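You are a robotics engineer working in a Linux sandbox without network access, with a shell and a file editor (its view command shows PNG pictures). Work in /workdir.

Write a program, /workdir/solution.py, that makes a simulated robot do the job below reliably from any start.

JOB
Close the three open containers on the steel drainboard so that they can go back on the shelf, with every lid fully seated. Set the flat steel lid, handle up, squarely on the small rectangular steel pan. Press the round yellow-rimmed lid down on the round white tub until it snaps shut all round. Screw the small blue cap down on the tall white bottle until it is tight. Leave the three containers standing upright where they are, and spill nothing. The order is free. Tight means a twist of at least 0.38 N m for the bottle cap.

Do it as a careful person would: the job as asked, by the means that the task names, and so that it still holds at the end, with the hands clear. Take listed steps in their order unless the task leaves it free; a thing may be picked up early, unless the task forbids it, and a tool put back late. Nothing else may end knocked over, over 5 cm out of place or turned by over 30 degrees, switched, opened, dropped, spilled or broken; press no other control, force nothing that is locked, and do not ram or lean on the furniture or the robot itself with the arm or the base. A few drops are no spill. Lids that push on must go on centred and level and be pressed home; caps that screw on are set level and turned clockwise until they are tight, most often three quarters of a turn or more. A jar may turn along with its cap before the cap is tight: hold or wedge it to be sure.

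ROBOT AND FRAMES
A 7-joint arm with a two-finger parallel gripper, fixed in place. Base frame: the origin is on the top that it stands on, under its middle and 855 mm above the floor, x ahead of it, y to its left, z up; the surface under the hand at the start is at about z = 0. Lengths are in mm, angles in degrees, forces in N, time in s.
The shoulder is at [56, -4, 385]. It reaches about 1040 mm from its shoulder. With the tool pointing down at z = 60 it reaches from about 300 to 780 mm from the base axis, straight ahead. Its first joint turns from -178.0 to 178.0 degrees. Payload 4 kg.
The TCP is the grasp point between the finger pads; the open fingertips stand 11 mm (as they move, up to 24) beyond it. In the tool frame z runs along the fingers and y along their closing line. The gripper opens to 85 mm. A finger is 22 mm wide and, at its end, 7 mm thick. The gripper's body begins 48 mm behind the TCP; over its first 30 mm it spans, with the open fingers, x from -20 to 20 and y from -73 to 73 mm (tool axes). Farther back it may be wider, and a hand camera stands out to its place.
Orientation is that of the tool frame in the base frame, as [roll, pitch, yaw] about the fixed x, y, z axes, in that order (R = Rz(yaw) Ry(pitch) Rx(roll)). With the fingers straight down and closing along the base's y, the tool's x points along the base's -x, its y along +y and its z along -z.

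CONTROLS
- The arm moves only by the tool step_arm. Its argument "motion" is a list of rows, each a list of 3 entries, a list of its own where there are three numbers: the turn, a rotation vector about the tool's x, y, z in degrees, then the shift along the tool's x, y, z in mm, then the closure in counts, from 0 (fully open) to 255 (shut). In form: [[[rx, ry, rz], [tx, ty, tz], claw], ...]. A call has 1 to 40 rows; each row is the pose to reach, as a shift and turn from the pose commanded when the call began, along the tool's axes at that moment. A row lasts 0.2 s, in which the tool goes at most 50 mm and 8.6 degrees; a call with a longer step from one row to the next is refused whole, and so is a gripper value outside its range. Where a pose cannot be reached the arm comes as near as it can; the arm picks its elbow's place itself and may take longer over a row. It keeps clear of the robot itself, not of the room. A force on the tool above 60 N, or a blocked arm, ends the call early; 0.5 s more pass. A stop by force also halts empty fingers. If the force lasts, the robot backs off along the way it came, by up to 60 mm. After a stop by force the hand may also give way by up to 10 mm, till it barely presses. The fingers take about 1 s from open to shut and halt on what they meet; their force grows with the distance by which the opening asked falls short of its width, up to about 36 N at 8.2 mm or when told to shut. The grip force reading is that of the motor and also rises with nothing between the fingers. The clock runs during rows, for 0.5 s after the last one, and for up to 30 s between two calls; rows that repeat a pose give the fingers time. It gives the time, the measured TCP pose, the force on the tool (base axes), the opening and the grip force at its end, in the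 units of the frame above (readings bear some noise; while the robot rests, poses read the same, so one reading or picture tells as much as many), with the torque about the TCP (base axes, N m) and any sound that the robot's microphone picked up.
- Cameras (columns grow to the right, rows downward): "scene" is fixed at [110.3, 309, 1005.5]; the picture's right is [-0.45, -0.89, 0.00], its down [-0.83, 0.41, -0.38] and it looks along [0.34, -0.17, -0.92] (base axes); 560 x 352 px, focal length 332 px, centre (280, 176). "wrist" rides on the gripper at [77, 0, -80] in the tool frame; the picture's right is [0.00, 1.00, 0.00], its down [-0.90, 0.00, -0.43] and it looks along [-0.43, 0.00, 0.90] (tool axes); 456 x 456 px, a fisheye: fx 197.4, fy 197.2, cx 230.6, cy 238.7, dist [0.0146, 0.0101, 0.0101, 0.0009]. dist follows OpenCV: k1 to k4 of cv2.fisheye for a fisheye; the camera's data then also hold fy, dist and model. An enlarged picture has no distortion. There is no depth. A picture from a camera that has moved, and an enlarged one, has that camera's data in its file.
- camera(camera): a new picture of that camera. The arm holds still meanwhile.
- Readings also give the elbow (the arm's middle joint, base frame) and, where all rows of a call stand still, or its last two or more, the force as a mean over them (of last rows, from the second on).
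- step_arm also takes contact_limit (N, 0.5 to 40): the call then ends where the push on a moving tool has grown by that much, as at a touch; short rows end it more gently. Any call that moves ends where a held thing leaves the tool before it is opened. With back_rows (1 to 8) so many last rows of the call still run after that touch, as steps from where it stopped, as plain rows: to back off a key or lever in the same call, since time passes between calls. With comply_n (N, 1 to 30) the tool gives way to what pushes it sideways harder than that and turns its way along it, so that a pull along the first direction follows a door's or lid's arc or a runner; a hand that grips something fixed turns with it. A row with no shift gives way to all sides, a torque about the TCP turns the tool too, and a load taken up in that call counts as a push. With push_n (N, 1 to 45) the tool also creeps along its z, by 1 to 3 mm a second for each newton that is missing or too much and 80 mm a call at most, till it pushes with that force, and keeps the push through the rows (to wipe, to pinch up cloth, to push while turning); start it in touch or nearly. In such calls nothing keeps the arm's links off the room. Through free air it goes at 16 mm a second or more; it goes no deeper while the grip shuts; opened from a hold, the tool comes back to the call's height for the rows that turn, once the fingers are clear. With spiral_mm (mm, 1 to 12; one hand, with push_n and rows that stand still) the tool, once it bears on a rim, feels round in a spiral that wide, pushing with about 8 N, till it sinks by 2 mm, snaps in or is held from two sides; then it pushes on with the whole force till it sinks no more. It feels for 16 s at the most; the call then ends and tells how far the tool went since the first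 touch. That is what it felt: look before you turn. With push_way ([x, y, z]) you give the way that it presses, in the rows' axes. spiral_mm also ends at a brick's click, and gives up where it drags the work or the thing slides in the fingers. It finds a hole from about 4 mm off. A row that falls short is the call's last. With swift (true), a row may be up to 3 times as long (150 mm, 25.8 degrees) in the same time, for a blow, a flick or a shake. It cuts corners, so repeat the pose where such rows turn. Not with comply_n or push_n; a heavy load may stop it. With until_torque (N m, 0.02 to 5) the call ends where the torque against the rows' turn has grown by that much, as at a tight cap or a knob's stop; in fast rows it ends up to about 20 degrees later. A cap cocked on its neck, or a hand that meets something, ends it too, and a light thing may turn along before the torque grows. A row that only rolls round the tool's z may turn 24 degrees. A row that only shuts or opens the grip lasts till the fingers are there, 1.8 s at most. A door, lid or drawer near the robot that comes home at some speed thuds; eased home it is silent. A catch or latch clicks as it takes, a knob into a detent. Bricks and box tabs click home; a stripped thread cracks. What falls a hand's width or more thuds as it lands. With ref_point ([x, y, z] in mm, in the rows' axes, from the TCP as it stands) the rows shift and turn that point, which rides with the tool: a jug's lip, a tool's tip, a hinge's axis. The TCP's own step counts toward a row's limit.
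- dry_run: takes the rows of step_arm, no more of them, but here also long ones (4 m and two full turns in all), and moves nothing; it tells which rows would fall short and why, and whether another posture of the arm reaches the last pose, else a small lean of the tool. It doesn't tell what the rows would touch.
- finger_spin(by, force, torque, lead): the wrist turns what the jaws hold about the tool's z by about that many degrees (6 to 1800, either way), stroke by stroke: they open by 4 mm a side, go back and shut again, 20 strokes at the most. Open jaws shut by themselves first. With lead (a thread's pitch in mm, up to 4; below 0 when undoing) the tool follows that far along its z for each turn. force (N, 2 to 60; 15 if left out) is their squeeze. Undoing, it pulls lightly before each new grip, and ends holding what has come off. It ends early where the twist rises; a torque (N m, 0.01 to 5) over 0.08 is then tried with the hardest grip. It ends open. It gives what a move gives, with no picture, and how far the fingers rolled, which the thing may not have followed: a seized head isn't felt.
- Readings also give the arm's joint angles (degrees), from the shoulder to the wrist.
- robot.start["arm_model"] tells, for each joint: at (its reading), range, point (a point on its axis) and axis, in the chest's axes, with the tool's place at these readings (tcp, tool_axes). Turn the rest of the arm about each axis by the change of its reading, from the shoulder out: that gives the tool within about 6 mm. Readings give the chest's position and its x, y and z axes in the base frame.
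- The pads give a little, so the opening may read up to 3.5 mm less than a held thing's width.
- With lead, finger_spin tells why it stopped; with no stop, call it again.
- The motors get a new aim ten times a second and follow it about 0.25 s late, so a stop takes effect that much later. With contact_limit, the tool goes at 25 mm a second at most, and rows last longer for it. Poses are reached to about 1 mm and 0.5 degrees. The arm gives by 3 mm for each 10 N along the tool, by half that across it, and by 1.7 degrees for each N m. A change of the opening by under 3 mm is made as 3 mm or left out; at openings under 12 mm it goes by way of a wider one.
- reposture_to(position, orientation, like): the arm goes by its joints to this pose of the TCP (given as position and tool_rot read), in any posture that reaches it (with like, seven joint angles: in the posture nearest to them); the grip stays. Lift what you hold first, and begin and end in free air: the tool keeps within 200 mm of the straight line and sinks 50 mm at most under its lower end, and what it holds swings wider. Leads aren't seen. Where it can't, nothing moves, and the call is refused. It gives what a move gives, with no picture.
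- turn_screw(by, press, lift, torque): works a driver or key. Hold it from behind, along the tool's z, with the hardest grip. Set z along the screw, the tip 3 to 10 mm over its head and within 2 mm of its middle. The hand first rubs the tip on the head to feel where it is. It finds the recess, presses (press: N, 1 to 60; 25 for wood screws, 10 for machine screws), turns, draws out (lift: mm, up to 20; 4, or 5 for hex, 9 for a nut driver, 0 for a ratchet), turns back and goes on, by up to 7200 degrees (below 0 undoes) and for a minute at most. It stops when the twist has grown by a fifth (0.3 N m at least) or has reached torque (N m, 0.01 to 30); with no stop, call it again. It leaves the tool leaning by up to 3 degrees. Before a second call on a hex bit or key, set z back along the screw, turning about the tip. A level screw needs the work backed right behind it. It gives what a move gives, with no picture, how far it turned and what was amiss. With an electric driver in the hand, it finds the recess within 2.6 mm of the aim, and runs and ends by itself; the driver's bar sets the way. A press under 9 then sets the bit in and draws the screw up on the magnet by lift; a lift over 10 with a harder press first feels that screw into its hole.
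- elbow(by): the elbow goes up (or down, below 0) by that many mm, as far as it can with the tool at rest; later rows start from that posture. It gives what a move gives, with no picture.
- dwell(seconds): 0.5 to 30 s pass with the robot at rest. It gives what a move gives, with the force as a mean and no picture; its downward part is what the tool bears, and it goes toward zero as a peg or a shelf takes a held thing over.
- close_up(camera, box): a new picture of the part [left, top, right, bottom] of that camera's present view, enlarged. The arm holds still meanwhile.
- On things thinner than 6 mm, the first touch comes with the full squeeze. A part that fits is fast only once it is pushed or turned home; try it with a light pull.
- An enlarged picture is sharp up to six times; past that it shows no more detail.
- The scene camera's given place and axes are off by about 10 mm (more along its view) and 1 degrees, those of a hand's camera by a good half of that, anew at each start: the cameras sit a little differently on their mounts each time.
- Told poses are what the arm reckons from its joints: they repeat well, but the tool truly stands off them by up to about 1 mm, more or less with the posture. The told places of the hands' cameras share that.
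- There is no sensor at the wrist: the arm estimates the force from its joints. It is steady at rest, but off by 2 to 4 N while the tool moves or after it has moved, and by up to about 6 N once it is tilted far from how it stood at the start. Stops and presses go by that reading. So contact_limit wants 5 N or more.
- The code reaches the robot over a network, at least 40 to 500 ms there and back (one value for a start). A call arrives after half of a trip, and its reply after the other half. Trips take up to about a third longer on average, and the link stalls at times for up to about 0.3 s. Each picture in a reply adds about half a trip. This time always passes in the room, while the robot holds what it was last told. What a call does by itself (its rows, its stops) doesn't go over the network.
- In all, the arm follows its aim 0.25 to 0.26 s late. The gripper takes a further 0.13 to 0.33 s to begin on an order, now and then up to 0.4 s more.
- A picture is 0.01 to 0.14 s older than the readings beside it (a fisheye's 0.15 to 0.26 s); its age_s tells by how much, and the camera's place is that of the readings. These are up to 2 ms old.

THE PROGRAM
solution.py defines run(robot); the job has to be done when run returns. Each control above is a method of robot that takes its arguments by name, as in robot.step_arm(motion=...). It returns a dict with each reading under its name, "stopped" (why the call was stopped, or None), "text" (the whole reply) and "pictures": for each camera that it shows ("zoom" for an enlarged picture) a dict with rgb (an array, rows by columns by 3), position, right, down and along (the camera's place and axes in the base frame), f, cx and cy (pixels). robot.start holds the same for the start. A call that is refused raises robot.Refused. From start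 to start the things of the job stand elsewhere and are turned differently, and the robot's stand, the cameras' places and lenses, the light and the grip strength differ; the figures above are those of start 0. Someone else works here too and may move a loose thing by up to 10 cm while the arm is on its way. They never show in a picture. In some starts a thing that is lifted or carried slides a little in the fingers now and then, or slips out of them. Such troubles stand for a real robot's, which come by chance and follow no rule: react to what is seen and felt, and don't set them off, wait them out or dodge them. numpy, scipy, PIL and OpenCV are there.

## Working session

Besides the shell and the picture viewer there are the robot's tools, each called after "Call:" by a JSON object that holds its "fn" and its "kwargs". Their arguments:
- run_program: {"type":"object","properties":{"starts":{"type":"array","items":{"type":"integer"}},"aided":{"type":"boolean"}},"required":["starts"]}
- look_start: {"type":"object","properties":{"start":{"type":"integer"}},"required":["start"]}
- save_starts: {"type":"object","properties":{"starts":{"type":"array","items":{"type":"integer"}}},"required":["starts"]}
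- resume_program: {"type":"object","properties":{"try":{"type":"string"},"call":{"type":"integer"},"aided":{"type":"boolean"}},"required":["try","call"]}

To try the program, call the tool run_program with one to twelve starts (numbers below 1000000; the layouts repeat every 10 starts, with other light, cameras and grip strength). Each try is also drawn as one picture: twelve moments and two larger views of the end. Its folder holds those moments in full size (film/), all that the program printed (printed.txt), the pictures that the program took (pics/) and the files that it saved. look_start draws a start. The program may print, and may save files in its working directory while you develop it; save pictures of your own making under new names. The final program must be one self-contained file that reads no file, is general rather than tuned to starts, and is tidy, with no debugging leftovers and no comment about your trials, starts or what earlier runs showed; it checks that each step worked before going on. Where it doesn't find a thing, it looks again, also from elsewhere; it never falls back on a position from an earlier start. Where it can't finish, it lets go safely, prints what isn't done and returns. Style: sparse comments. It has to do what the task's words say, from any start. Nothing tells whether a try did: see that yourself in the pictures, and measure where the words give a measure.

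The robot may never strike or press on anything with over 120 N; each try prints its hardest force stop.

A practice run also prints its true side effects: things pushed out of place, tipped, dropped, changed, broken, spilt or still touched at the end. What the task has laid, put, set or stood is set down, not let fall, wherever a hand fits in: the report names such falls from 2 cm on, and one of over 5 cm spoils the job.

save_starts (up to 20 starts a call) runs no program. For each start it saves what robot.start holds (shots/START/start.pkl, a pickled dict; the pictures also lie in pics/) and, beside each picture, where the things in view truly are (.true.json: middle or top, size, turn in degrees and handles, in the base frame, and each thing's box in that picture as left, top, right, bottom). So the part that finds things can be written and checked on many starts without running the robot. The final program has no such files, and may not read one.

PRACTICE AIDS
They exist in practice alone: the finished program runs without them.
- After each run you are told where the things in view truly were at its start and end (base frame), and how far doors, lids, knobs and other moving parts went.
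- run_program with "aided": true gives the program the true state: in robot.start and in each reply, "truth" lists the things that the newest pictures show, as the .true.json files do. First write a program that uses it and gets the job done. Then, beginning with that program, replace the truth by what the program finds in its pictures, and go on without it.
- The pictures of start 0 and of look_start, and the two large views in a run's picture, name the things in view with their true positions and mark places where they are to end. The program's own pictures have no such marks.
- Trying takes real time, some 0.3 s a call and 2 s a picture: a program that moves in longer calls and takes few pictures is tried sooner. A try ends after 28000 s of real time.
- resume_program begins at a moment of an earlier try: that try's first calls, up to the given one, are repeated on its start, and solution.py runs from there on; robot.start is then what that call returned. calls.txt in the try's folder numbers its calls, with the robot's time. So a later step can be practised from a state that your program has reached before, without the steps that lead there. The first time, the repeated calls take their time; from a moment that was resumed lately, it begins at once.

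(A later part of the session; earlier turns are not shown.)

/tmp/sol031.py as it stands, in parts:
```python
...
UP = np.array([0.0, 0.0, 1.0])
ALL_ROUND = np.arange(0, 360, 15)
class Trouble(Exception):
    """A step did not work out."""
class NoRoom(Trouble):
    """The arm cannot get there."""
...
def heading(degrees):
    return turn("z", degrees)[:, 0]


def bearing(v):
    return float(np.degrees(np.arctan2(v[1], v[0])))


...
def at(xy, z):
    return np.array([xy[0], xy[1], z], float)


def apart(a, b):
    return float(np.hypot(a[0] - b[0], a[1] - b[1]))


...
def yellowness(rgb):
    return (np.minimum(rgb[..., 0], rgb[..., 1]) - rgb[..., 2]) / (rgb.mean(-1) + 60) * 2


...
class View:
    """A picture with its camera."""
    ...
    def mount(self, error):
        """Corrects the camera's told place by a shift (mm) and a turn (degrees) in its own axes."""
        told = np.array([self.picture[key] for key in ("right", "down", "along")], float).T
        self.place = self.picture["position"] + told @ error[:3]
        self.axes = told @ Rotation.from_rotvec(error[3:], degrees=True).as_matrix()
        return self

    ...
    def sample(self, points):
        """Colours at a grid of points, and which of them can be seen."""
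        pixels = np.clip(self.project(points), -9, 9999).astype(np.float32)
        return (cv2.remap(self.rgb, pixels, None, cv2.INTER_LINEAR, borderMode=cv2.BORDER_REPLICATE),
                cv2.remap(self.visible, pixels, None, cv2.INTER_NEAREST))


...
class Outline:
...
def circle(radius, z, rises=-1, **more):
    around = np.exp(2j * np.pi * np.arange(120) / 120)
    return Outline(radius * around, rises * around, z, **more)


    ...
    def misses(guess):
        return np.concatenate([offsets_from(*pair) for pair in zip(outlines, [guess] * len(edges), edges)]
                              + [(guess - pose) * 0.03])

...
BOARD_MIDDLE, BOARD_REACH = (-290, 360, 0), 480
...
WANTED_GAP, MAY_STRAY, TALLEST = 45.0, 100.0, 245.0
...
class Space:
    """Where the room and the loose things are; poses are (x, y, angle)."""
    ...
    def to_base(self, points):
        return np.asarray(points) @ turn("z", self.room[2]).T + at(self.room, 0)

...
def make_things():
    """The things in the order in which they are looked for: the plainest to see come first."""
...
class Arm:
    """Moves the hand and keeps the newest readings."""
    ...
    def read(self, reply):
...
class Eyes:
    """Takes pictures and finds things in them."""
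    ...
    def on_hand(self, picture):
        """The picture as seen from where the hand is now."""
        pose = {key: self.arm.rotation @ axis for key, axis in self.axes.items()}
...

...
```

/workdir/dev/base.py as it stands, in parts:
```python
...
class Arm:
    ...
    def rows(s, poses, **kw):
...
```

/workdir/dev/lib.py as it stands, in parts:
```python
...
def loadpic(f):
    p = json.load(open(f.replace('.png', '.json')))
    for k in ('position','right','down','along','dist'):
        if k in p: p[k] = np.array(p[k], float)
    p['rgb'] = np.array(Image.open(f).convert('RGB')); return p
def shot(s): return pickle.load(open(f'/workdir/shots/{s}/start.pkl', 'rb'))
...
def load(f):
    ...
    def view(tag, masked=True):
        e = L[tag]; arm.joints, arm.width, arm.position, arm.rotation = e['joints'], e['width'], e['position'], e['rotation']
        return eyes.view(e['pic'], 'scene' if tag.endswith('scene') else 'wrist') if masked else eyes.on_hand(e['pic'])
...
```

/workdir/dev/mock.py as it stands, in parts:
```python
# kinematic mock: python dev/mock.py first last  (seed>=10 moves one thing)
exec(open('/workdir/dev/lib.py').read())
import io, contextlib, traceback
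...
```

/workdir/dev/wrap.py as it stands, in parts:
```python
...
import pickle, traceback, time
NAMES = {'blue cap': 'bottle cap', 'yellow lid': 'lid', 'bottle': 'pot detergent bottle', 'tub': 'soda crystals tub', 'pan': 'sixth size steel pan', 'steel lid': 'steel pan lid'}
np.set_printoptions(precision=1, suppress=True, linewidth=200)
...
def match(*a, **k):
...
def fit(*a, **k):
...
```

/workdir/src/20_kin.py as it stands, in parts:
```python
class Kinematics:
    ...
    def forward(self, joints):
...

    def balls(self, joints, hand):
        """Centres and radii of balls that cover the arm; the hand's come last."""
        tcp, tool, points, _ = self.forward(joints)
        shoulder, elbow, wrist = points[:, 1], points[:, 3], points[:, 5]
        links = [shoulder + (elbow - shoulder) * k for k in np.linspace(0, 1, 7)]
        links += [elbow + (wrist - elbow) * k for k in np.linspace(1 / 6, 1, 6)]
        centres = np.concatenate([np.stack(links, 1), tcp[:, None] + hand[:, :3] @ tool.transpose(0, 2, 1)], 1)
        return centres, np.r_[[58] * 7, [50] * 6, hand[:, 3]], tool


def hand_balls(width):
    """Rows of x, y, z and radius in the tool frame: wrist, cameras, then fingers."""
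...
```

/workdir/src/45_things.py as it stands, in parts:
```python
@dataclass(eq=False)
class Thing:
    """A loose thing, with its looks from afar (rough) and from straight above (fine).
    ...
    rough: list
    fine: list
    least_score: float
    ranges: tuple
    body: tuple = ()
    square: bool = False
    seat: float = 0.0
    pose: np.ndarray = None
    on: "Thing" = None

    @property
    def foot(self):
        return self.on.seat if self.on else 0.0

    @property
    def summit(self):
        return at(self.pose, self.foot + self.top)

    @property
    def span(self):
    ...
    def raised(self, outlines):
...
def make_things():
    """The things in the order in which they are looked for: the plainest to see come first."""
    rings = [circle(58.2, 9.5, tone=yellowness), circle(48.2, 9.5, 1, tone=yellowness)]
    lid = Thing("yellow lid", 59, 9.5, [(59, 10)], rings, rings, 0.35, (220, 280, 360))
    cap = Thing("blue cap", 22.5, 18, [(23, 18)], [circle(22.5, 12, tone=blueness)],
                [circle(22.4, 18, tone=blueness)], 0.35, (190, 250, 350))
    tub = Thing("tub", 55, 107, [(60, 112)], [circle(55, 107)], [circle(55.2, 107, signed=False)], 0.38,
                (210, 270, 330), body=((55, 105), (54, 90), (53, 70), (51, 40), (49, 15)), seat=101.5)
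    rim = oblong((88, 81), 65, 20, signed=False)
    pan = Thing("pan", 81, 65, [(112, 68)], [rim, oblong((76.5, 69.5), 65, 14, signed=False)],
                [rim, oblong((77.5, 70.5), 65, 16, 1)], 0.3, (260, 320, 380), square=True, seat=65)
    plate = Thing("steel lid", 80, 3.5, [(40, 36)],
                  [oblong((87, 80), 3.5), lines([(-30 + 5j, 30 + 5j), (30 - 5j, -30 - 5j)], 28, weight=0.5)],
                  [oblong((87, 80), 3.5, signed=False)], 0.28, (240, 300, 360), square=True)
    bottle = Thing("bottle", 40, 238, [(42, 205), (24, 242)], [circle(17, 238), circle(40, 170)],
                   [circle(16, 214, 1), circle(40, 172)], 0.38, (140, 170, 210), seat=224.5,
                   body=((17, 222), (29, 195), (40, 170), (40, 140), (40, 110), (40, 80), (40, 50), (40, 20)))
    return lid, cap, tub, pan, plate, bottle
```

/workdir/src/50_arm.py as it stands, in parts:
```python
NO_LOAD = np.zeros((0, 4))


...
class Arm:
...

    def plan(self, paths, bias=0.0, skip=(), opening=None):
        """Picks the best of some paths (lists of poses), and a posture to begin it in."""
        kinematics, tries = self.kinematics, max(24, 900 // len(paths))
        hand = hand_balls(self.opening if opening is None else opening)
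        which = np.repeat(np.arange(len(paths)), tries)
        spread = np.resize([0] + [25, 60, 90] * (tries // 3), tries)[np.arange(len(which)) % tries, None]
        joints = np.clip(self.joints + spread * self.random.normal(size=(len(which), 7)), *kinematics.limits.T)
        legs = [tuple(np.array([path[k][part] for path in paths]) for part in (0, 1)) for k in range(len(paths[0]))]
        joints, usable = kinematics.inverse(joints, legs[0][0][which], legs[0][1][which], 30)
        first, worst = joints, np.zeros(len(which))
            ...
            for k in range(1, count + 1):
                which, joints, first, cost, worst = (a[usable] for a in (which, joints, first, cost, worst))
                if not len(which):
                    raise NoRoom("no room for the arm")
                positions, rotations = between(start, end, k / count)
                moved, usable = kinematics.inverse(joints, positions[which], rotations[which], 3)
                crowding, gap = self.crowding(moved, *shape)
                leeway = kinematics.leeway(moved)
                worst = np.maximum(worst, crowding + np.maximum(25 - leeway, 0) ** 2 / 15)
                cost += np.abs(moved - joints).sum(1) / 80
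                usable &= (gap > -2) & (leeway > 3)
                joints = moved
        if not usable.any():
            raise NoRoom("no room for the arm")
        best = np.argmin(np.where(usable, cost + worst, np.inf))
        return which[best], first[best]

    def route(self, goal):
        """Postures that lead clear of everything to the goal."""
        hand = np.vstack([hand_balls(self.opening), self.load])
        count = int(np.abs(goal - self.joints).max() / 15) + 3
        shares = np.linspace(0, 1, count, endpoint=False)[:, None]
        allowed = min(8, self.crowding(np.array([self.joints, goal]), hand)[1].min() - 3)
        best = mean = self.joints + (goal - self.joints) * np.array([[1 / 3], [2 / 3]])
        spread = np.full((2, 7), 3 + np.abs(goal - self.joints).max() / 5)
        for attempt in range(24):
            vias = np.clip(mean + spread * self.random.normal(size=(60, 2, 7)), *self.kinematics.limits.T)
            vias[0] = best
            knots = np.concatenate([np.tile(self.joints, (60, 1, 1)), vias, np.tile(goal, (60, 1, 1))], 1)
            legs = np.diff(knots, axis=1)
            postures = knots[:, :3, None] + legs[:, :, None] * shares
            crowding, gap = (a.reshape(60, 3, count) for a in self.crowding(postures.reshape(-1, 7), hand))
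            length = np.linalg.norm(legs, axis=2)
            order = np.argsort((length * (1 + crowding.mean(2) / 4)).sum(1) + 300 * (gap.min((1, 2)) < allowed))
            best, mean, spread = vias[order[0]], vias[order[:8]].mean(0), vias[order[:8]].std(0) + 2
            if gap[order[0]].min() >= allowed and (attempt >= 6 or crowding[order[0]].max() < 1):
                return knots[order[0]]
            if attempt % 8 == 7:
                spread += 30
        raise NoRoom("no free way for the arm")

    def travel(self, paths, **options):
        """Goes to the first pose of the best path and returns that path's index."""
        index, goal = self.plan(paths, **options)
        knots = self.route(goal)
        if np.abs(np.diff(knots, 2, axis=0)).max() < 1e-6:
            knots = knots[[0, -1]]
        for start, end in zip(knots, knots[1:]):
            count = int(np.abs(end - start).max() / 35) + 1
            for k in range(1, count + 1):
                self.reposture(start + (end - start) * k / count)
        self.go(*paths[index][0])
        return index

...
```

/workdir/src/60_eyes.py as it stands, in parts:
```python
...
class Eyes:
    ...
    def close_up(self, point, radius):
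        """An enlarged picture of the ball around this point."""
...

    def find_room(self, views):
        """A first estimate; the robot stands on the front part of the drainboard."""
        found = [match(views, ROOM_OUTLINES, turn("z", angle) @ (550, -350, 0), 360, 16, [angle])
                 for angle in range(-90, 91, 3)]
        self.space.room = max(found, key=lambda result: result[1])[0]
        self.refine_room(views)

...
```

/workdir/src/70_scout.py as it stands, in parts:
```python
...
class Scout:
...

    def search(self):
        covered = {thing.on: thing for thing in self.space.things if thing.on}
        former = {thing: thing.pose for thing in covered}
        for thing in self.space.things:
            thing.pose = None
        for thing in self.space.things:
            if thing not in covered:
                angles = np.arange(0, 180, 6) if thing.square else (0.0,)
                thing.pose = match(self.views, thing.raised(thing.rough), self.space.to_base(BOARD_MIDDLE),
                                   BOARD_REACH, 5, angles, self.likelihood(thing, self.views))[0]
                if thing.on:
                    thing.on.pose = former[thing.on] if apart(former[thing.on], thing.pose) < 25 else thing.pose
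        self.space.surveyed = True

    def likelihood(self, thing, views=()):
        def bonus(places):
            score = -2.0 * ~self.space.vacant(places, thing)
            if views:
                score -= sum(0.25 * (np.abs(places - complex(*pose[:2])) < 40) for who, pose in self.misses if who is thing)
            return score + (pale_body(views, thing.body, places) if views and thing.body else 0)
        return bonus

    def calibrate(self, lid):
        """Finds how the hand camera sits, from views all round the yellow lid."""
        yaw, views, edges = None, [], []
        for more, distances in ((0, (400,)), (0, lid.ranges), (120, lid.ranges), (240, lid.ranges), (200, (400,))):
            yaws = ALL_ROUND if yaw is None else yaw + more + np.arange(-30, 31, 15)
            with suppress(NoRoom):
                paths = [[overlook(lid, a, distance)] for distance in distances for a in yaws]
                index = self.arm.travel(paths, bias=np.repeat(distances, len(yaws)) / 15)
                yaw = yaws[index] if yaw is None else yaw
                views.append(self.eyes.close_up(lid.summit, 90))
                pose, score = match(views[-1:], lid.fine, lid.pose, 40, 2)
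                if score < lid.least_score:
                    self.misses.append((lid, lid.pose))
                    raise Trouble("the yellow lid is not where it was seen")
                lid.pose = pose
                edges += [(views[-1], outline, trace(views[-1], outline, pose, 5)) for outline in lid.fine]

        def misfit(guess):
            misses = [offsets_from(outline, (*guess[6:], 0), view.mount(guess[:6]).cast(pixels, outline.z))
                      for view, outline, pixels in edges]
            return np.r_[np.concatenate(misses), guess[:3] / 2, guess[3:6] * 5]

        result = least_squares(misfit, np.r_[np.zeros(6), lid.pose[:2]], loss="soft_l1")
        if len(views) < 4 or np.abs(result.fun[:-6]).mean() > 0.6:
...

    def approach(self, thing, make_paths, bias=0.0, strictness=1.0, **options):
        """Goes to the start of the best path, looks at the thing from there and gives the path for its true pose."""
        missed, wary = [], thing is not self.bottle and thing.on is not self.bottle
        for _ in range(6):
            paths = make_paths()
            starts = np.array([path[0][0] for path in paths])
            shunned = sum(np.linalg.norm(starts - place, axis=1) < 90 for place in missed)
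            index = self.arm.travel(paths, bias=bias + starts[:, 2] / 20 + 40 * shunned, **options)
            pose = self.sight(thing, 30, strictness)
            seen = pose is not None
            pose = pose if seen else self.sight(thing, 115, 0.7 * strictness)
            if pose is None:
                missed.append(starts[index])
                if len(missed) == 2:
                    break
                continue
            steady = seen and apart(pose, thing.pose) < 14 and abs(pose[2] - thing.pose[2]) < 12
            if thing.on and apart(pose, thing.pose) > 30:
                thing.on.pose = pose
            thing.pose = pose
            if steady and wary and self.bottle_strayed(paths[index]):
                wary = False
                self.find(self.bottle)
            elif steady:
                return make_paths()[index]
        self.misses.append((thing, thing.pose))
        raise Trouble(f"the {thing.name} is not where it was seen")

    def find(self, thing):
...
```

```bash
cd /workdir; for s in 0 5 8; do echo "--- $s"; grep -v " ok sc" runs/031_start$s/printed.txt | grep -v "^  push\|^stroke\|bottle stray" | cut -c1-170 | sed -n '3,200p' | grep -v "in hand\|slope\|survey" ; done
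```

```text
--- 0
[73] t121 slide_lid_over_edge
  [88] step_arm [] stopped in row 10: the force on the tool passed its limit at 60 N (the readings are from after the stop); the  [400.0, -49.4, 33.5] 0.0
[109] t179 pinch_lid
[125] t210 lay_lid
[138] t233 press_lid
  [181] step_arm ['heard: snap'] None [365.5, 211.4, 151.0] 0.0
tub True [110.9 111.1 111.1 110.9 111.  111.1 110.9]
[257] t465 take_plate
  [291] t514 sight bottle r30 FAIL sc 0.17 sh 0.27 err [ 0.3 -0.7 -0. ] z 119.0 tilt 0 cam 328
  [292] t514 sight bottle r115 FAIL sc 0.22 sh 0.21 err [  49.7 -111.     0. ] z 119.0 tilt 0 cam 328
  [298] t526 sight bottle r30 FAIL sc 0.16 sh 0.22 err [ 0.3  0.  -0. ] z 119.0 tilt 0 cam 328
  [299] t526 sight bottle r115 FAIL sc 0.21 sh 0.22 err [16.4 71.9  0. ] z 119.0 tilt 0 cam 328
Trouble: the bottle is not where it was seen
  [309] step_arm [] stopped in row 1: the force on the tool changed by as much as was asked; the commanded pose now lies on the ro [305.7, 372.1, 48.4] 7.9
[360] t627 take_plate
  [392] t680 sight bottle r30 FAIL sc 0.09 sh 0.13 err [ 11.3 -14.1  -0. ] z 119.0 tilt 0 cam 328
  [393] t680 sight bottle r115 FAIL sc 0.21 sh 0.16 err [  49.7 -109.8    0. ] z 119.0 tilt 0 cam 328
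  [403] t698 sight bottle r30 FAIL sc 0.11 sh 0.15 err [ 0.6  0.7 -0. ] z 119.0 tilt 0 cam 328
  [404] t698 sight bottle r115 FAIL sc 0.19 sh 0.22 err [14.7 73.5  0. ] z 119.0 tilt 0 cam 328
Trouble: the bottle is not where it was seen
  [411] step_arm [] stopped in row 1: the force on the tool changed by as much as was asked; the commanded pose now lies on the ro [310.9, 372.8, 47.7] 7.9
[462] t804 take_plate
  [477] t823 sight bottle r30 FAIL sc 0.12 sh 0.18 err [-422.8   80.6   -0. ] z 119.0 tilt 0 cam 299
  [478] t823 sight bottle r115 FAIL sc 0.15 sh 0.21 err [-312.6   58.1    0. ] z 119.0 tilt 0 cam 299
  [482] t829 sight bottle r30 FAIL sc 0.09 sh 0.12 err [-398.1   84.6   -0. ] z 119.0 tilt 0 cam 368
  [483] t829 sight bottle r115 FAIL sc 0.18 sh 0.23 err [-286.4   88.9   -0. ] z 119.0 tilt 0 cam 368
Trouble: the bottle is not where it was seen
[521] t885 take_plate
  [546] t922 sight bottle r30 FAIL sc 0.18 sh 0.22 err [ 0.1 -0.7 -0. ] z 119.0 tilt 0 cam 328
  [547] t922 sight bottle r115 FAIL sc 0.21 sh 0.21 err [ 49.4 -99.6  -0. ] z 119.0 tilt 0 cam 328
  [553] t932 sight bottle r30 FAIL sc 0.18 sh 0.32 err [ 0.1 -0.1 -0. ] z 119.0 tilt 0 cam 328
  [554] t932 sight bottle r115 FAIL sc 0.14 sh 0.16 err [17.  74.7 -0. ] z 119.0 tilt 0 cam 328
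Trouble: the bottle is not where it was seen
  [562] step_arm [] stopped in row 2: the force on the tool changed by as much as was asked; the commanded pose now lies on the ro [303.6, 371.1, 43.4] 7.6
[605] t1014 take_plate
[630] t1056 set_plate
plate [ 1.  -0.  -0.2]
  [646] t1081 sight bottle r30 FAIL sc 0.12 sh 0.19 err [-407.3  338.3    0. ] z 119.0 tilt 0 cam 298
  [647] t1081 sight bottle r115 FAIL sc 0.16 sh 0.22 err [-401.1  404.1   -0. ] z 119.0 tilt 0 cam 298
  [653] t1089 sight bottle r30 FAIL sc 0.13 sh 0.19 err [-370.6  362.2   -0. ] z 119.0 tilt 0 cam 298
  [654] t1089 sight bottle r115 FAIL sc 0.22 sh 0.25 err [-506.9  395.6   -0. ] z 119.0 tilt 0 cam 298
Trouble: the bottle is not where it was seen
  [689] t1140 sight bottle r30 FAIL sc 0.17 sh 0.28 err [-48.   29.4  -0. ] z 119.0 tilt 0 cam 298
[693] t1142 take_cap
[716] t1185 set_cap
set True [-0.1 -0.8  0.6]
  == set_cap: turned 0 cap [591.0, 79.0, 235.0] tilt 0 bottle [591.0, 79.0] yaw -173.0
[731] t1207 run_cap_down
  == run_cap_down: turned 249 cap [591.0, 80.0, 232.0] tilt 0 bottle [591.0, 80.0] yaw 179.0
[764] t1263 tighten_cap
flat touch True [-0.1  0.4  0.4] [1.1 2.  1.7]
  [791] step_arm [] stopped in row 3: the arm was blocked (hand on something outside); the commanded pose is now the measured one [574.7, 96.3, 253.1] 36.4
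swung [-1.2  4.2 18.3] 36.4 None
Trouble: the blue cap is not tight
  !! moved pot detergent bottle [591.0, 80.0, 119.0] [591.0, 85.0, 119.0]
[830] t1365 tighten_cap
flat touch True [-0.3 -0.  -0.2] [-0.7  4.6  3. ]
  [854] step_arm [] stopped in row 3: the arm was blocked (hand on something outside); the commanded pose is now the measured one [575.1, 100.1, 253.1] 36.4
swung [ 1.7  2.5 18.1] 36.4 None
Trouble: the blue cap is not tight
[896] t1467 tighten_cap
flat touch True [-0.5  0.2  0. ] [1.2 2.3 3.1]
swung [-7.7  4.5 49.8] 36.0 None
  [925] step_arm [] stopped in row 4: the held thing left the tool; the commanded pose is now the measured one [591.7, 118.0, 254.8] 35.6
  !! moved pot detergent bottle [592.0, 88.0, 119.0] [593.0, 98.0, 119.0]
  == tighten_cap: turned 267 cap [593.0, 98.0, 232.0] tilt 0 bottle [593.0, 98.0] yaw 126.0
All three containers are closed.
calls 927 time 1518.5 cpu 96
--- 5
[67] t124 slide_lid_over_edge
[109] t200 pinch_lid
[124] t235 lay_lid
Trouble: the yellow lid has slipped out
  [142] reposture_to ['heard: thud'] None [316.1, 374.2, 400.2] 28.8
[180] t341 slide_lid_over_edge
  !! moved soda crystals tub [551.0, 271.0, 54.0] [568.0, 361.0, 54.0]
  [201] t384 sight yellow lid r30 FAIL sc 0.04 sh 0.09 err [18.9 61.   0. ] z 5.0 tilt 0 cam 150
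[281] t522 pinch_lid
[299] t563 lay_lid
  [304] t572 sight tub r12 FAIL sc 0.03 sh 0.29 err [-29.4 -80.6   0. ] z 54.0 tilt 0 cam 230
  [311] t585 sight tub r30 FAIL sc 0.11 sh 0.28 err [   7.9 -113.5    0. ] z 54.0 tilt 0 cam 297
  [312] t585 sight tub r115 FAIL sc 0.18 sh 0.30 err [ 0.4 -0.1  0. ] z 54.0 tilt 0 cam 297
  [319] t601 sight tub r30 FAIL sc 0.11 sh 0.23 err [   8.5 -116.4   -0. ] z 54.0 tilt 0 cam 297
[345] t655 press_lid
  [355] t675 sight yellow lid r30 FAIL sc 0.60 sh 0.63 err [-0.1 -1.7  0. ] z 110.0 tilt 4 cam 251
  [383] step_arm ['heard: snap'] None [560.1, 357.7, 173.1] 0.0
tub True [111.6 112.4 112.2 112.2 111.4 111.6 111.7]
  !! moved sixth size steel pan [433.0, 446.0, 33.0] [422.0, 447.0, 33.0]
  !! moved soda crystals tub [569.0, 361.0, 54.0] [551.0, 364.0, 54.0]
[450] t880 take_plate
  [469] step_arm [] stopped in row 5: the held thing left the tool; the commanded pose is now the measured one [204.6, 370.8, 119.3] 0.0
Trouble: the arm was stopped: stopped in row 5: the held thing left the tool; the commanded pose is now the measured one
[514] t994 take_plate
[538] t1037 set_plate
plate [-0.3 -0.7 -0.5]
[556] t1067 take_cap
[570] t1096 set_cap
set True [-0.7  0.3  1.2]
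  == set_cap: turned 0 cap [568.0, 41.0, 235.0] tilt 0 bottle [568.0, 41.0] yaw 169.0
[583] t1119 run_cap_down
  == run_cap_down: turned 247 cap [570.0, 41.0, 232.0] tilt 0 bottle [570.0, 41.0] yaw 163.0
[611] t1172 tighten_cap
flat touch True [0.3 0.3 0.1] [ 2.4 -2.3 -1.7]
swung [ 3.1  2.2 41.4] 39.6 None
  !! moved pot detergent bottle [570.0, 41.0, 119.0] [573.0, 45.0, 119.0]
  == tighten_cap: turned 261 cap [573.0, 45.0, 232.0] tilt 0 bottle [573.0, 45.0] yaw 145.0
All three containers are closed.
calls 638 time 1224.0 cpu 77
--- 8
[77] t134 slide_lid_over_edge
[112] t190 pinch_lid
[134] t230 lay_lid
[152] t266 press_lid
  [194] step_arm ['heard: snap'] None [454.6, -179.4, 134.4] 0.0
tub True [110.  110.  109.5 109.7 109.6 109.9 109.8]
[235] t421 take_plate
  [252] step_arm [] stopped in row 6: the held thing left the tool; the commanded pose is now the measured one [390.8, 231.5, 132.4] 0.0
Trouble: the arm was stopped: stopped in row 6: the held thing left the tool; the commanded pose is now the measured one
[293] t515 take_plate
  [307] step_arm [] stopped in row 6: the held thing left the tool; the commanded pose is now the measured one [388.9, 230.0, 131.9] 0.0
Trouble: the arm was stopped: stopped in row 6: the held thing left the tool; the commanded pose is now the measured one
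[352] t608 take_plate
[375] t644 set_plate
plate [-0.9 -1.2 -0.4]
[393] t671 take_cap
[410] t701 set_cap
set True [-0.5  0.5  0.5]
  == set_cap: turned 0 cap [372.0, -364.0, 235.0] tilt 0 bottle [372.0, -364.0] yaw 28.0
[424] t722 run_cap_down
  == run_cap_down: turned 244 cap [371.0, -364.0, 232.0] tilt 0 bottle [371.0, -364.0] yaw 16.0
[452] t766 tighten_cap
flat touch True [-0.1 -0.5  0.7] [ 0.2 -4.2  1.1]
swung [ 0.6 -1.4 43.2] 36.7 None
  == tighten_cap: turned 264 cap [374.0, -363.0, 232.0] tilt 0 bottle [374.0, -363.0] yaw 3.0
All three containers are closed.
calls 472 time 799.8 cpu 54
```

```bash
cd /workdir; grep -h -o "changed by as much as was asked.*" runs/*/printed.txt | awk '{print length, $0}' | sort -rn | head -2 | cut -c1-400; for s in 2 3 4 7 9 18; do echo "--- $s"; grep -A14 "flat touch" runs/031_start$s/printed.txt | grep "flat\|push\|swung\|==\|step_arm" | cut -c1-140 | head -14; done
```

```text
110 changed by as much as was asked; the commanded pose now lies on the row's line, as far along as the tool got"]
110 changed by as much as was asked; the commanded pose now lies on the row's line, as far along as the tool got"]
--- 2
flat touch True [ 0.  -0.1  0.1] [3.1 1.6 3.1]
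  push [ 1.3  4.9 20. ]
  push [ 2.3  3.9 35.5]
  push [ 5.5  2.8 48.4]
  push [ 1.9  4.1 52.3]
swung [ 1.3  4.3 48.7] 36.5 None
  == tighten_cap: turned 262 cap [584.0, 69.0, 232.0] tilt 0 bottle [584.0, 69.0] yaw -99.0
--- 3
flat touch True [ 0.3 -0.2  0.6] [ 0.1 -1.2  2.1]
  push [ 0.2  1.1 24.5]
  push [ 1.2  0.1 43.5]
  push [ 1.3  0.1 52. ]
swung [ 2.7  2.3 37.4] 36.4 None
flat touch True [ 0.4 -0.2  0.4] [ 1.5  1.3 -0.6]
  push [ 0.6  2.6 21.5]
  push [ 1.7  1.9 41.2]
  push [ 0.6  1.5 52.2]
swung [-0.3  4.6 40.6] 36.7 None
flat touch True [0.3 0.4 0.3] [ 1.6 -1.4  2.5]
  push [ 3.1 -0.1 22.9]
  push [ 2.1 -0.2 41.2]
  push [ 2.9  0.  52.1]
--- 4
flat touch True [-0.6  0.4  0.4] [ 0.5 -1.3  1. ]
  push [-1.3 -0.1 17.9]
  push [-1.8  0.9 36. ]
  push [ 1.9 -0.9 49. ]
  push [-0.1  0.1 52.8]
swung [ 1.3 -0.6 42.7] 47.2 None
  [399] step_arm [] stopped in row 4: the held thing left the tool; the commanded pose is now the measured one [554.1, 69.2, 255.3] 38.0
flat touch True [-0.1  0.2  0.4] [ 0.8 -1.8  0.2]
  push [ 0.2  0.3 20.1]
  push [-1.4  0.8 36.7]
  push [ 0.1  0.7 49.8]
  push [ 1.7 -1.2 51.2]
swung [ 0.3  1.6 42.8] 34.1 None
  == tighten_cap: turned 265 cap [558.0, 54.0, 232.0] tilt 0 bottle [558.0, 54.0] yaw -109.0
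--- 7
flat touch True [-0.2  0.2  0.3] [ 2.4 -4.2  0.4]
  push [ 1.2 -1.6 18. ]
  push [ 2.5 -1.3 38.2]
  push [ 2.8 -2.4 49.9]
  push [ 1.  -2.8 53.7]
swung [-1.2  3.7 43.8] 35.6 None
  [358] step_arm [] stopped in row 4: the held thing left the tool; the commanded pose is now the measured one [545.5, 66.5, 256.4] 36.4
  == tighten_cap: turned 262 cap [544.0, 50.0, 232.0] tilt 0 bottle [544.0, 50.0] yaw 26.0
--- 9
flat touch True [ 0.  -0.1  0.2] [ 0.6 -3.  -1.2]
  push [-0.8 -0.6 17.9]
  push [ 1.7 -2.7 36. ]
  push [-0.1 -3.  43.3]
  push [ 1.5 -3.7 43.7]
  push [-0.8 -3.8 44.1]
  push [ 1.  -5.2 44.1]
  [430] step_arm [] stopped in row 3: the arm was blocked (hand on something outside); the commanded pose is now the measured one [270.1, -3
  push [ 0.3 -2.4  0.5]
  push [ 0.3 -2.2 20.4]
swung [ 2.3 -0.9 21.3] 36.4 None
flat touch True [ 0.   0.2 -0.2] [-0.7  3.1  0.1]
  push [-0.5  6.2 20.5]
  push [ 0.6  7.2 38.9]
--- 18
flat touch True [-0.  -0.3  0. ] [4.5 1.5 0.5]
  push [ 3.7  4.1 20.7]
  push [ 6.1  2.6 37.6]
  push [ 5.9  2.7 42.3]
  push [ 5.5  1.9 42.1]
  push [ 6.5  1.7 42.4]
  push [ 6.2  1.  42.6]
  [478] step_arm [] stopped in row 3: the arm was blocked (hand on something outside); the commanded pose is now the measured one [382.5, -3
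  push [4.1 2.5 1.8]
  push [ 4.7  5.7 22.1]
swung [ 7.7  6.6 18.2] 35.9 None
flat touch True [-0.4 -0.1  0.3] [3.2 0.3 0.3]
  push [ 3.9  1.3 20.5]
  push [ 6.2  0.7 41.9]
```

```bash
cd /workdir; cat > /tmp/a.py <<'E'
exec(open('/workdir/dev/lib.py').read())
plate=make_things()[4]
for f in sorted(glob.glob('runs/031_*/log.pkl'),key=lambda f:int(f.split('start')[1].split('/')[0])):
    log=pickle.load(open(f,'rb')); s=int(f.split('start')[1].split('/')[0])
    class R: start=shot(s)
    arm=Arm(R,Space([])); eyes=Eyes(R,arm)
    for k,e in enumerate(log):
        t=e['truth'].get('steel pan lid')
        if e['name']=='pan' and t and t['centre'][2]>100:
            arm.position,arm.rotation,eyes.error=e['position'],e['rotation'],e['error']
            v=eyes.on_hand(e['pic']); yaw=bearing(arm.rotation[:,0]); out=[]
            for slide in np.arange(0,13,2):
                o=replace(plate.fine[0],z=arm.position[2]-37+3.5-slide)
                pose,sc=match([v],[o],arm.position,6,1.5,[yaw]); out.append((round(sc,2),slide,round(fit(v,[o],pose)[1],2)))
            print(s,e['call'],max(out),'tilt',t['tilt'],'slide',round(((np.array(t['centre'])-e['position'])@e['rotation'])[2]-19.7))
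E
python /tmp/a.py
```

```text
0 284 (np.float64(0.3), np.int64(0), np.float64(0.6)) tilt 0 slide 0
0 384 (np.float64(0.24), np.int64(6), np.float64(0.6)) tilt 0 slide 5
0 538 (np.float64(0.29), np.int64(0), np.float64(0.62)) tilt 1 slide 0
0 627 (np.float64(0.27), np.int64(0), np.float64(0.56)) tilt 0 slide 0
1 439 (np.float64(0.22), np.int64(12), np.float64(0.42)) tilt 2 slide 10
2 303 (np.float64(0.26), np.int64(10), np.float64(0.49)) tilt 1 slide 10
3 463 (np.float64(0.22), np.int64(0), np.float64(0.53)) tilt 0 slide 0
4 299 (np.float64(0.18), np.int64(12), np.float64(0.4)) tilt 1 slide 11
5 536 (np.float64(0.28), np.int64(4), np.float64(0.64)) tilt 1 slide 6
6 518 (np.float64(0.24), np.int64(0), np.float64(0.56)) tilt 1 slide 0
7 260 (np.float64(0.27), np.int64(0), np.float64(0.54)) tilt 0 slide 0
8 374 (np.float64(0.23), np.int64(8), np.float64(0.45)) tilt 0 slide 6
9 328 (np.float64(0.22), np.int64(12), np.float64(0.45)) tilt 0 slide 0
11 353 (np.float64(0.09), np.int64(8), np.float64(0.33)) tilt 36 slide -2
18 369 (np.float64(0.27), np.int64(0), np.float64(0.62)) tilt 5 slide 0
```

```bash
cd /workdir; cat > /tmp/a.py <<'E'
exec(open('/workdir/dev/lib.py').read())
plate=make_things()[4]
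for f in sorted(glob.glob('runs/031_*/log.pkl'),key=lambda f:int(f.split('start')[1].split('/')[0])):
    log=pickle.load(open(f,'rb')); s=int(f.split('start')[1].split('/')[0])
    class R: start=shot(s)
    arm=Arm(R,Space([])); eyes=Eyes(R,arm)
    for k,e in enumerate(log):
        t=e['truth'].get('steel pan lid')
        if e['name']=='pan' and t and t['centre'][2]>100:
            arm.position,arm.rotation,eyes.error=e['position'],e['rotation'],e['error']
            view=eyes.on_hand(e['pic']); t0=time.time()
            rod, place, axes = arm.position - 6 * UP, view.place, view.axes
            scores = {}
            for roll in range(-42, 43, 6):
                spin = Rotation.from_rotvec(roll * arm.rotation[:, 0], degrees=True).as_matrix()
                view.place, view.axes = rod + spin @ (place - rod), spin @ axes
                scores[roll] = max(match([view], [replace(plate.fine[0], z=z)], rod, 6, 1.5, [bearing(arm.rotation[:, 0])])[1] for z in arm.position[2] - np.arange(33.5, 47, 3))
            print(s,'tilt',t['tilt'],max(scores,key=scores.get),np.array(list(scores.values())),round(time.time()-t0,1))
E
python /tmp/a.py
```

```text
0 tilt 0 0 [0.1  0.07 0.04 0.05 0.05 0.11 0.23 0.3  0.28 0.11 0.05 0.06 0.07 0.05 0.13] 0.7
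0 tilt 0 0 [0.05 0.04 0.04 0.03 0.05 0.06 0.2  0.24 0.22 0.13 0.13 0.14 0.13 0.08 0.1 ] 0.7
0 tilt 1 0 [0.09 0.06 0.04 0.05 0.05 0.13 0.22 0.29 0.24 0.11 0.05 0.06 0.06 0.05 0.13] 0.7
0 tilt 0 0 [0.09 0.07 0.04 0.04 0.05 0.15 0.25 0.27 0.25 0.12 0.07 0.05 0.07 0.08 0.15] 0.7
1 tilt 2 0 [0.03 0.03 0.01 0.08 0.15 0.16 0.17 0.22 0.17 0.04 0.06 0.08 0.05 0.03 0.08] 0.6
2 tilt 1 6 [0.08 0.06 0.06 0.06 0.05 0.08 0.17 0.26 0.28 0.08 0.06 0.06 0.06 0.05 0.06] 0.6
3 tilt 0 0 [0.09 0.09 0.05 0.09 0.09 0.13 0.2  0.22 0.15 0.1  0.07 0.04 0.05 0.09 0.11] 0.6
4 tilt 1 0 [0.09 0.08 0.04 0.06 0.08 0.07 0.16 0.18 0.18 0.12 0.11 0.07 0.07 0.06 0.06] 0.6
5 tilt 1 0 [0.12 0.09 0.04 0.06 0.12 0.14 0.19 0.27 0.21 0.08 0.09 0.1  0.1  0.08 0.07] 0.5
6 tilt 1 0 [0.12 0.07 0.12 0.13 0.12 0.11 0.22 0.24 0.17 0.07 0.07 0.06 0.02 0.05 0.06] 0.5
7 tilt 0 0 [0.07 0.06 0.07 0.05 0.11 0.18 0.2  0.27 0.14 0.08 0.04 0.02 0.03 0.05 0.06] 0.5
8 tilt 0 0 [0.09 0.08 0.09 0.09 0.1  0.12 0.21 0.22 0.2  0.08 0.08 0.07 0.09 0.09 0.08] 0.5
9 tilt 0 0 [0.09 0.08 0.08 0.07 0.06 0.17 0.19 0.22 0.19 0.08 0.06 0.05 0.03 0.06 0.08] 0.5
11 tilt 36 42 [-0.    0.01  0.02  0.01  0.05  0.07  0.09  0.09  0.08  0.09  0.09  0.1   0.11  0.07  0.11] 0.6
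18 tilt 5 0 [0.14 0.11 0.08 0.08 0.14 0.19 0.25 0.27 0.14 0.07 0.07 0.07 0.08 0.05 0.08] 0.5
```

```bash
cd /workdir; cat > /tmp/a.py <<'E'
exec(open('/workdir/dev/lib.py').read())
lid=make_things()[0]; rows={}
for f in sorted(glob.glob('runs/031_*/log.pkl'),key=lambda f:int(f.split('start')[1].split('/')[0])):
    log=pickle.load(open(f,'rb')); s=int(f.split('start')[1].split('/')[0])
    class R: start=shot(s)
    arm=Arm(R,Space([])); eyes=Eyes(R,arm)
    for k,e in enumerate(log):
        t=e['truth'].get('lid')
        if e['name']=='yellow lid' and e['reach'] in (12,30) and apart(e['guess'],t['centre'])<e['reach']:
            arm.position,arm.rotation,eyes.error=e['position'],e['rotation'],e['error']
            view=eyes.on_hand(e['pic']); r=[]
            for ol in (lid.fine,lid.fine[:1]):
                ol=[replace(o,z=o.z+e['foot']) for o in ol]
                pose,sc=match([view],ol,e['guess'],e['reach'],1.5); pose,sh=fit(view,ol,pose); r+=[apart(pose,t['centre']),sc,sh]
            rows.setdefault((e['reach'],e['foot'],e['position'][2]<60,t['tilt']>1),[]).append(r)
for k,v in rows.items():
    v=np.array(v); print(k,len(v),'both: err',v[:,0].mean().round(1),v[:,0].max().round(1),'min',v[:,1:3].min(0),'outer: err',v[:,3].mean().round(1),v[:,3].max().round(1),'min',v[:,4:].min(0))
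E
python /tmp/a.py
```

```text
(30, 0.0, np.False_, False) 55 both: err 0.7 1.4 min [0.52 0.84] outer: err 0.7 1.3 min [0.47 0.79]
(12, 0.0, np.True_, False) 25 both: err 0.8 1.4 min [0.41 0.63] outer: err 0.7 1.6 min [0.39 0.6 ]
(12, 0.0, np.False_, False) 13 both: err 3.9 6.9 min [0.54 0.54] outer: err 4.1 6.4 min [0.46 0.55]
(30, 101.5, np.False_, True) 38 both: err 0.8 1.7 min [0.6  0.58] outer: err 1.0 1.9 min [0.58 0.57]
(30, 101.5, np.False_, False) 14 both: err 0.6 1.0 min [0.61 1.  ] outer: err 0.7 1.0 min [0.59 1.  ]
```

```bash
cd /workdir; python - <<'E'
import re
def sub(f, a, b, n=1):
    s=open(f).read(); assert s.count(a)>=1, (f,a); open(f,'w').write(s.replace(a,b) if n==0 else s.replace(a,b,n))
f='src/45_things.py'
sub(f,'''    on: "Thing" = None
''','''    on: "Thing" = None
    sure: bool = False
    upside_down: bool = False
''')
sub(f,'''    rings = [circle(58.2, 9.5, tone=yellowness), circle(48.2, 9.5, 1, tone=yellowness)]
    lid = Thing("yellow lid", 59, 9.5, [(59, 10)], rings, rings, 0.35, (220, 280, 360))''','''    lid = Thing("yellow lid", 59, 9.5, [(59, 10)], LID_RINGS[:1], LID_RINGS[:1], 0.35, (220, 280, 360))''')
sub(f,'''@dataclass(eq=False)
class Thing:''','''LID_RINGS = [circle(58.2, 9.5, tone=yellowness), circle(48.2, 9.5, 1, tone=yellowness)]


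@dataclass(eq=False)
class Thing:''')

f='src/70_scout.py'
s=open(f).read()
a=s.index('    def search(self):'); b=s.index('    def likelihood')
s=s[:a]+'''    def search(self):
        """A thing that was seen from close by, and not missed since, is looked for only near its place."""
        things = self.space.things
        former = {thing: thing.pose for thing in things}
        for thing in things:
            thing.pose = None
        for thing in things:
            if any(other.on is thing for other in things):
                continue
            region = (former[thing], MAY_STRAY + 15) if thing.sure else (self.space.to_base(BOARD_MIDDLE), BOARD_REACH)
            angles, found = np.arange(0, 180, 6) if thing.square else (0.0,), {}
            for support in {thing.on} if thing.sure else {thing.on, None}:
                thing.on = support
                found[support] = match(self.views, thing.raised(thing.rough), *region, 5, angles,
                                       self.likelihood(thing, self.views))
            thing.on = max(found, key=lambda support: found[support][1])
            thing.pose = found[thing.on][0]
            if thing.on:
                thing.on.pose = former[thing.on] if apart(former[thing.on], thing.pose) < 25 else thing.pose
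        for thing in things:
            thing.pose = former[thing] if thing.pose is None else thing.pose
        self.space.surveyed = True

'''+s[b:]
s=s.replace('''            if views:
                score -=''','''            if views and not thing.sure:
                score -=''')
s=s.replace('match(views[-1:], lid.fine, lid.pose, 40, 2)','match(views[-1:], LID_RINGS, lid.pose, 40, 2)').replace('for outline in lid.fine]','for outline in LID_RINGS]')
s=s.replace('''        missed, wary = [], thing is not self.bottle and thing.on is not self.bottle
''','''        missed, wary = [], wary and self.bottle not in (thing, thing.on)
''').replace('strictness=1.0, **options):','strictness=1.0, wary=True, **options):')
s=s.replace('''            thing.pose = pose
            if steady and wary''','''            thing.pose, thing.sure = pose, steady
            if steady and wary''')
s=s.replace('''        self.misses.append((thing, thing.pose))
        raise Trouble(f"the {thing.name} is not where it was seen")''','''        self.misses.append((thing, thing.pose))
        thing.sure = False
        raise Trouble(f"the {thing.name} is not where it was seen")''')
open(f,'w').write(s)

f='src/50_arm.py'
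s=open(f).read()
a=s.index('    def route(self, goal):'); b=s.index('    def travel')
s=s[:a]+'''    def route(self, goal):
        """Postures that lead clear of everything to the goal."""
        hand = np.vstack([hand_balls(self.opening), self.load])

        def along(knots, step):
            legs = np.diff(knots, axis=1)
            postures = knots[:, :3, None] + legs[:, :, None] * np.linspace(0, 1, int(np.abs(legs).max() / step) + 3)[:, None]
            crowding, gap = (a.reshape(len(knots), 3, -1) for a in self.crowding(postures.reshape(-1, 7), hand))
            return (np.linalg.norm(legs, axis=2) * (1 + crowding.mean(2) / 4)).sum(1), crowding.max((1, 2)), gap.min((1, 2))

        allowed = min(12, self.crowding(np.array([self.joints, goal]), hand)[1].min() - 3)
        best = mean = self.joints + (goal - self.joints) * np.array([[1 / 3], [2 / 3]])
        spread = np.full((2, 7), 3 + np.abs(goal - self.joints).max() / 5)
        for attempt in range(32):
            vias = np.clip(mean + spread * self.random.normal(size=(60, 2, 7)), *self.kinematics.limits.T)
            vias[0] = best
            knots = np.concatenate([np.tile(self.joints, (60, 1, 1)), vias, np.tile(goal, (60, 1, 1))], 1)
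            cost, _, gap = along(knots, 9)
            order = np.argsort(cost + (gap < allowed) * (300 - 5 * gap))
            best, mean, spread = vias[order[0]], vias[order[:8]].mean(0), vias[order[:8]].std(0) + 2
            _, worst, gap = along(knots[order[:1]], 1.5)
            if gap[0] >= allowed and (attempt >= 6 or worst[0] < 1):
                return knots[order[0]]
            if attempt % 8 == 7:
                spread += 30
        raise NoRoom("no free way for the arm")

'''+s[b:]
s=s.replace('def plan(self, paths, bias=0.0, skip=(), opening=None):\n        """Picks the best of some paths (lists of poses), and a posture to begin it in."""',
 'def plan(self, paths, bias=0.0, skip=(), opening=None, push=0.0):\n        """Picks the best of some paths (lists of poses), and a posture to begin it in and push down with."""')
s=s.replace('''                worst = np.maximum(worst, crowding + np.maximum(25 - leeway, 0) ** 2 / 15)
''','''                strain = np.maximum(push * kinematics.wrist_lever(moved) - WRIST_TORQUE, 0) if push else 0
                worst = np.maximum(worst, crowding + np.maximum(25 - leeway, 0) ** 2 / 15 + 5 * strain)
''')
s=s.replace('NO_LOAD = np.zeros((0, 4))','NO_LOAD = np.zeros((0, 4))\nWRIST_TORQUE = 12.5')
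open(f,'w').write(s)

f='src/20_kin.py'
sub(f,'''    def balls(self''','''    def wrist_lever(self, joints):
        """The longest lever (m) that an upright force at the TCP has on one of the weak wrist joints."""
        tcp, _, points, axes = self.forward(joints)
        return np.abs(np.cross(axes, tcp[:, None] - points)[:, 4:, 2]).max(1) / 1000

    def balls(self''')

f='src/60_eyes.py'
sub(f,'''    def find_room(self''','''    def roll_in_hand(self, plate, rod):
        """How far the held steel lid has rolled about the middle of its handle."""
        along, view, scores = self.arm.rotation[:, 0], self.close_up(rod, 130), {}
        place, axes = view.place, view.axes
        for roll in range(-42, 43, 6):
            spin = Rotation.from_rotvec(roll * along, degrees=True).as_matrix()
            view.place, view.axes = rod + spin @ (place - rod), spin @ axes
            scores[roll] = max(match([view], [replace(plate.fine[0], z=rod[2] - below)], rod, 6, 1.5, [bearing(along)])[1]
                               for below in range(27, 40, 3))
        return max(scores, key=scores.get)

    def shows_underside(self, lid):
        """The yellow lid has a label on its top only."""
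        spots = lid.summit + 20 * np.array([[heading(angle) for angle in ALL_ROUND]])
        return np.median(yellowness(self.close_up(lid.summit, 80).sample(spots)[0])) > 0.5

    def find_room(self''')
E
cat > /tmp/a.py <<'E'
exec(open('/workdir/dev/lib.py').read())
out=[]
for f in sorted(glob.glob('runs/031_*/log.pkl')):
    log=pickle.load(open(f,'rb'))
    e=[e for e in log if e['name']=='yellow lid' and e['reach']==30][0]; v=View(e['pic']).mount(e['error'])
    c=at(e['truth']['lid']['centre'],9.5)
    out.append([np.median(yellowness(v.sample(c+r*np.array([[heading(a) for a in ALL_ROUND]]))[0])) for r in (20,54)])
print(np.array(out).T)
v=View(loadpic('runs/031_start1/pics/240_wrist.png')); print(np.median(yellowness(v.sample(at((516,-17),9.5)+20*np.array([[heading(a) for a in ALL_ROUND]]))[0])))
E
python /tmp/a.py
```

```text
[[-0.01 -0.37  0.01 -0.07  0.03  0.02  0.06  0.02  0.07  0.08 -0.08 -0.01]
 [ 1.2   1.15  1.17  1.16  1.21  1.22  1.13  1.15  1.19  1.17  1.14  1.14]]
1.284733
```

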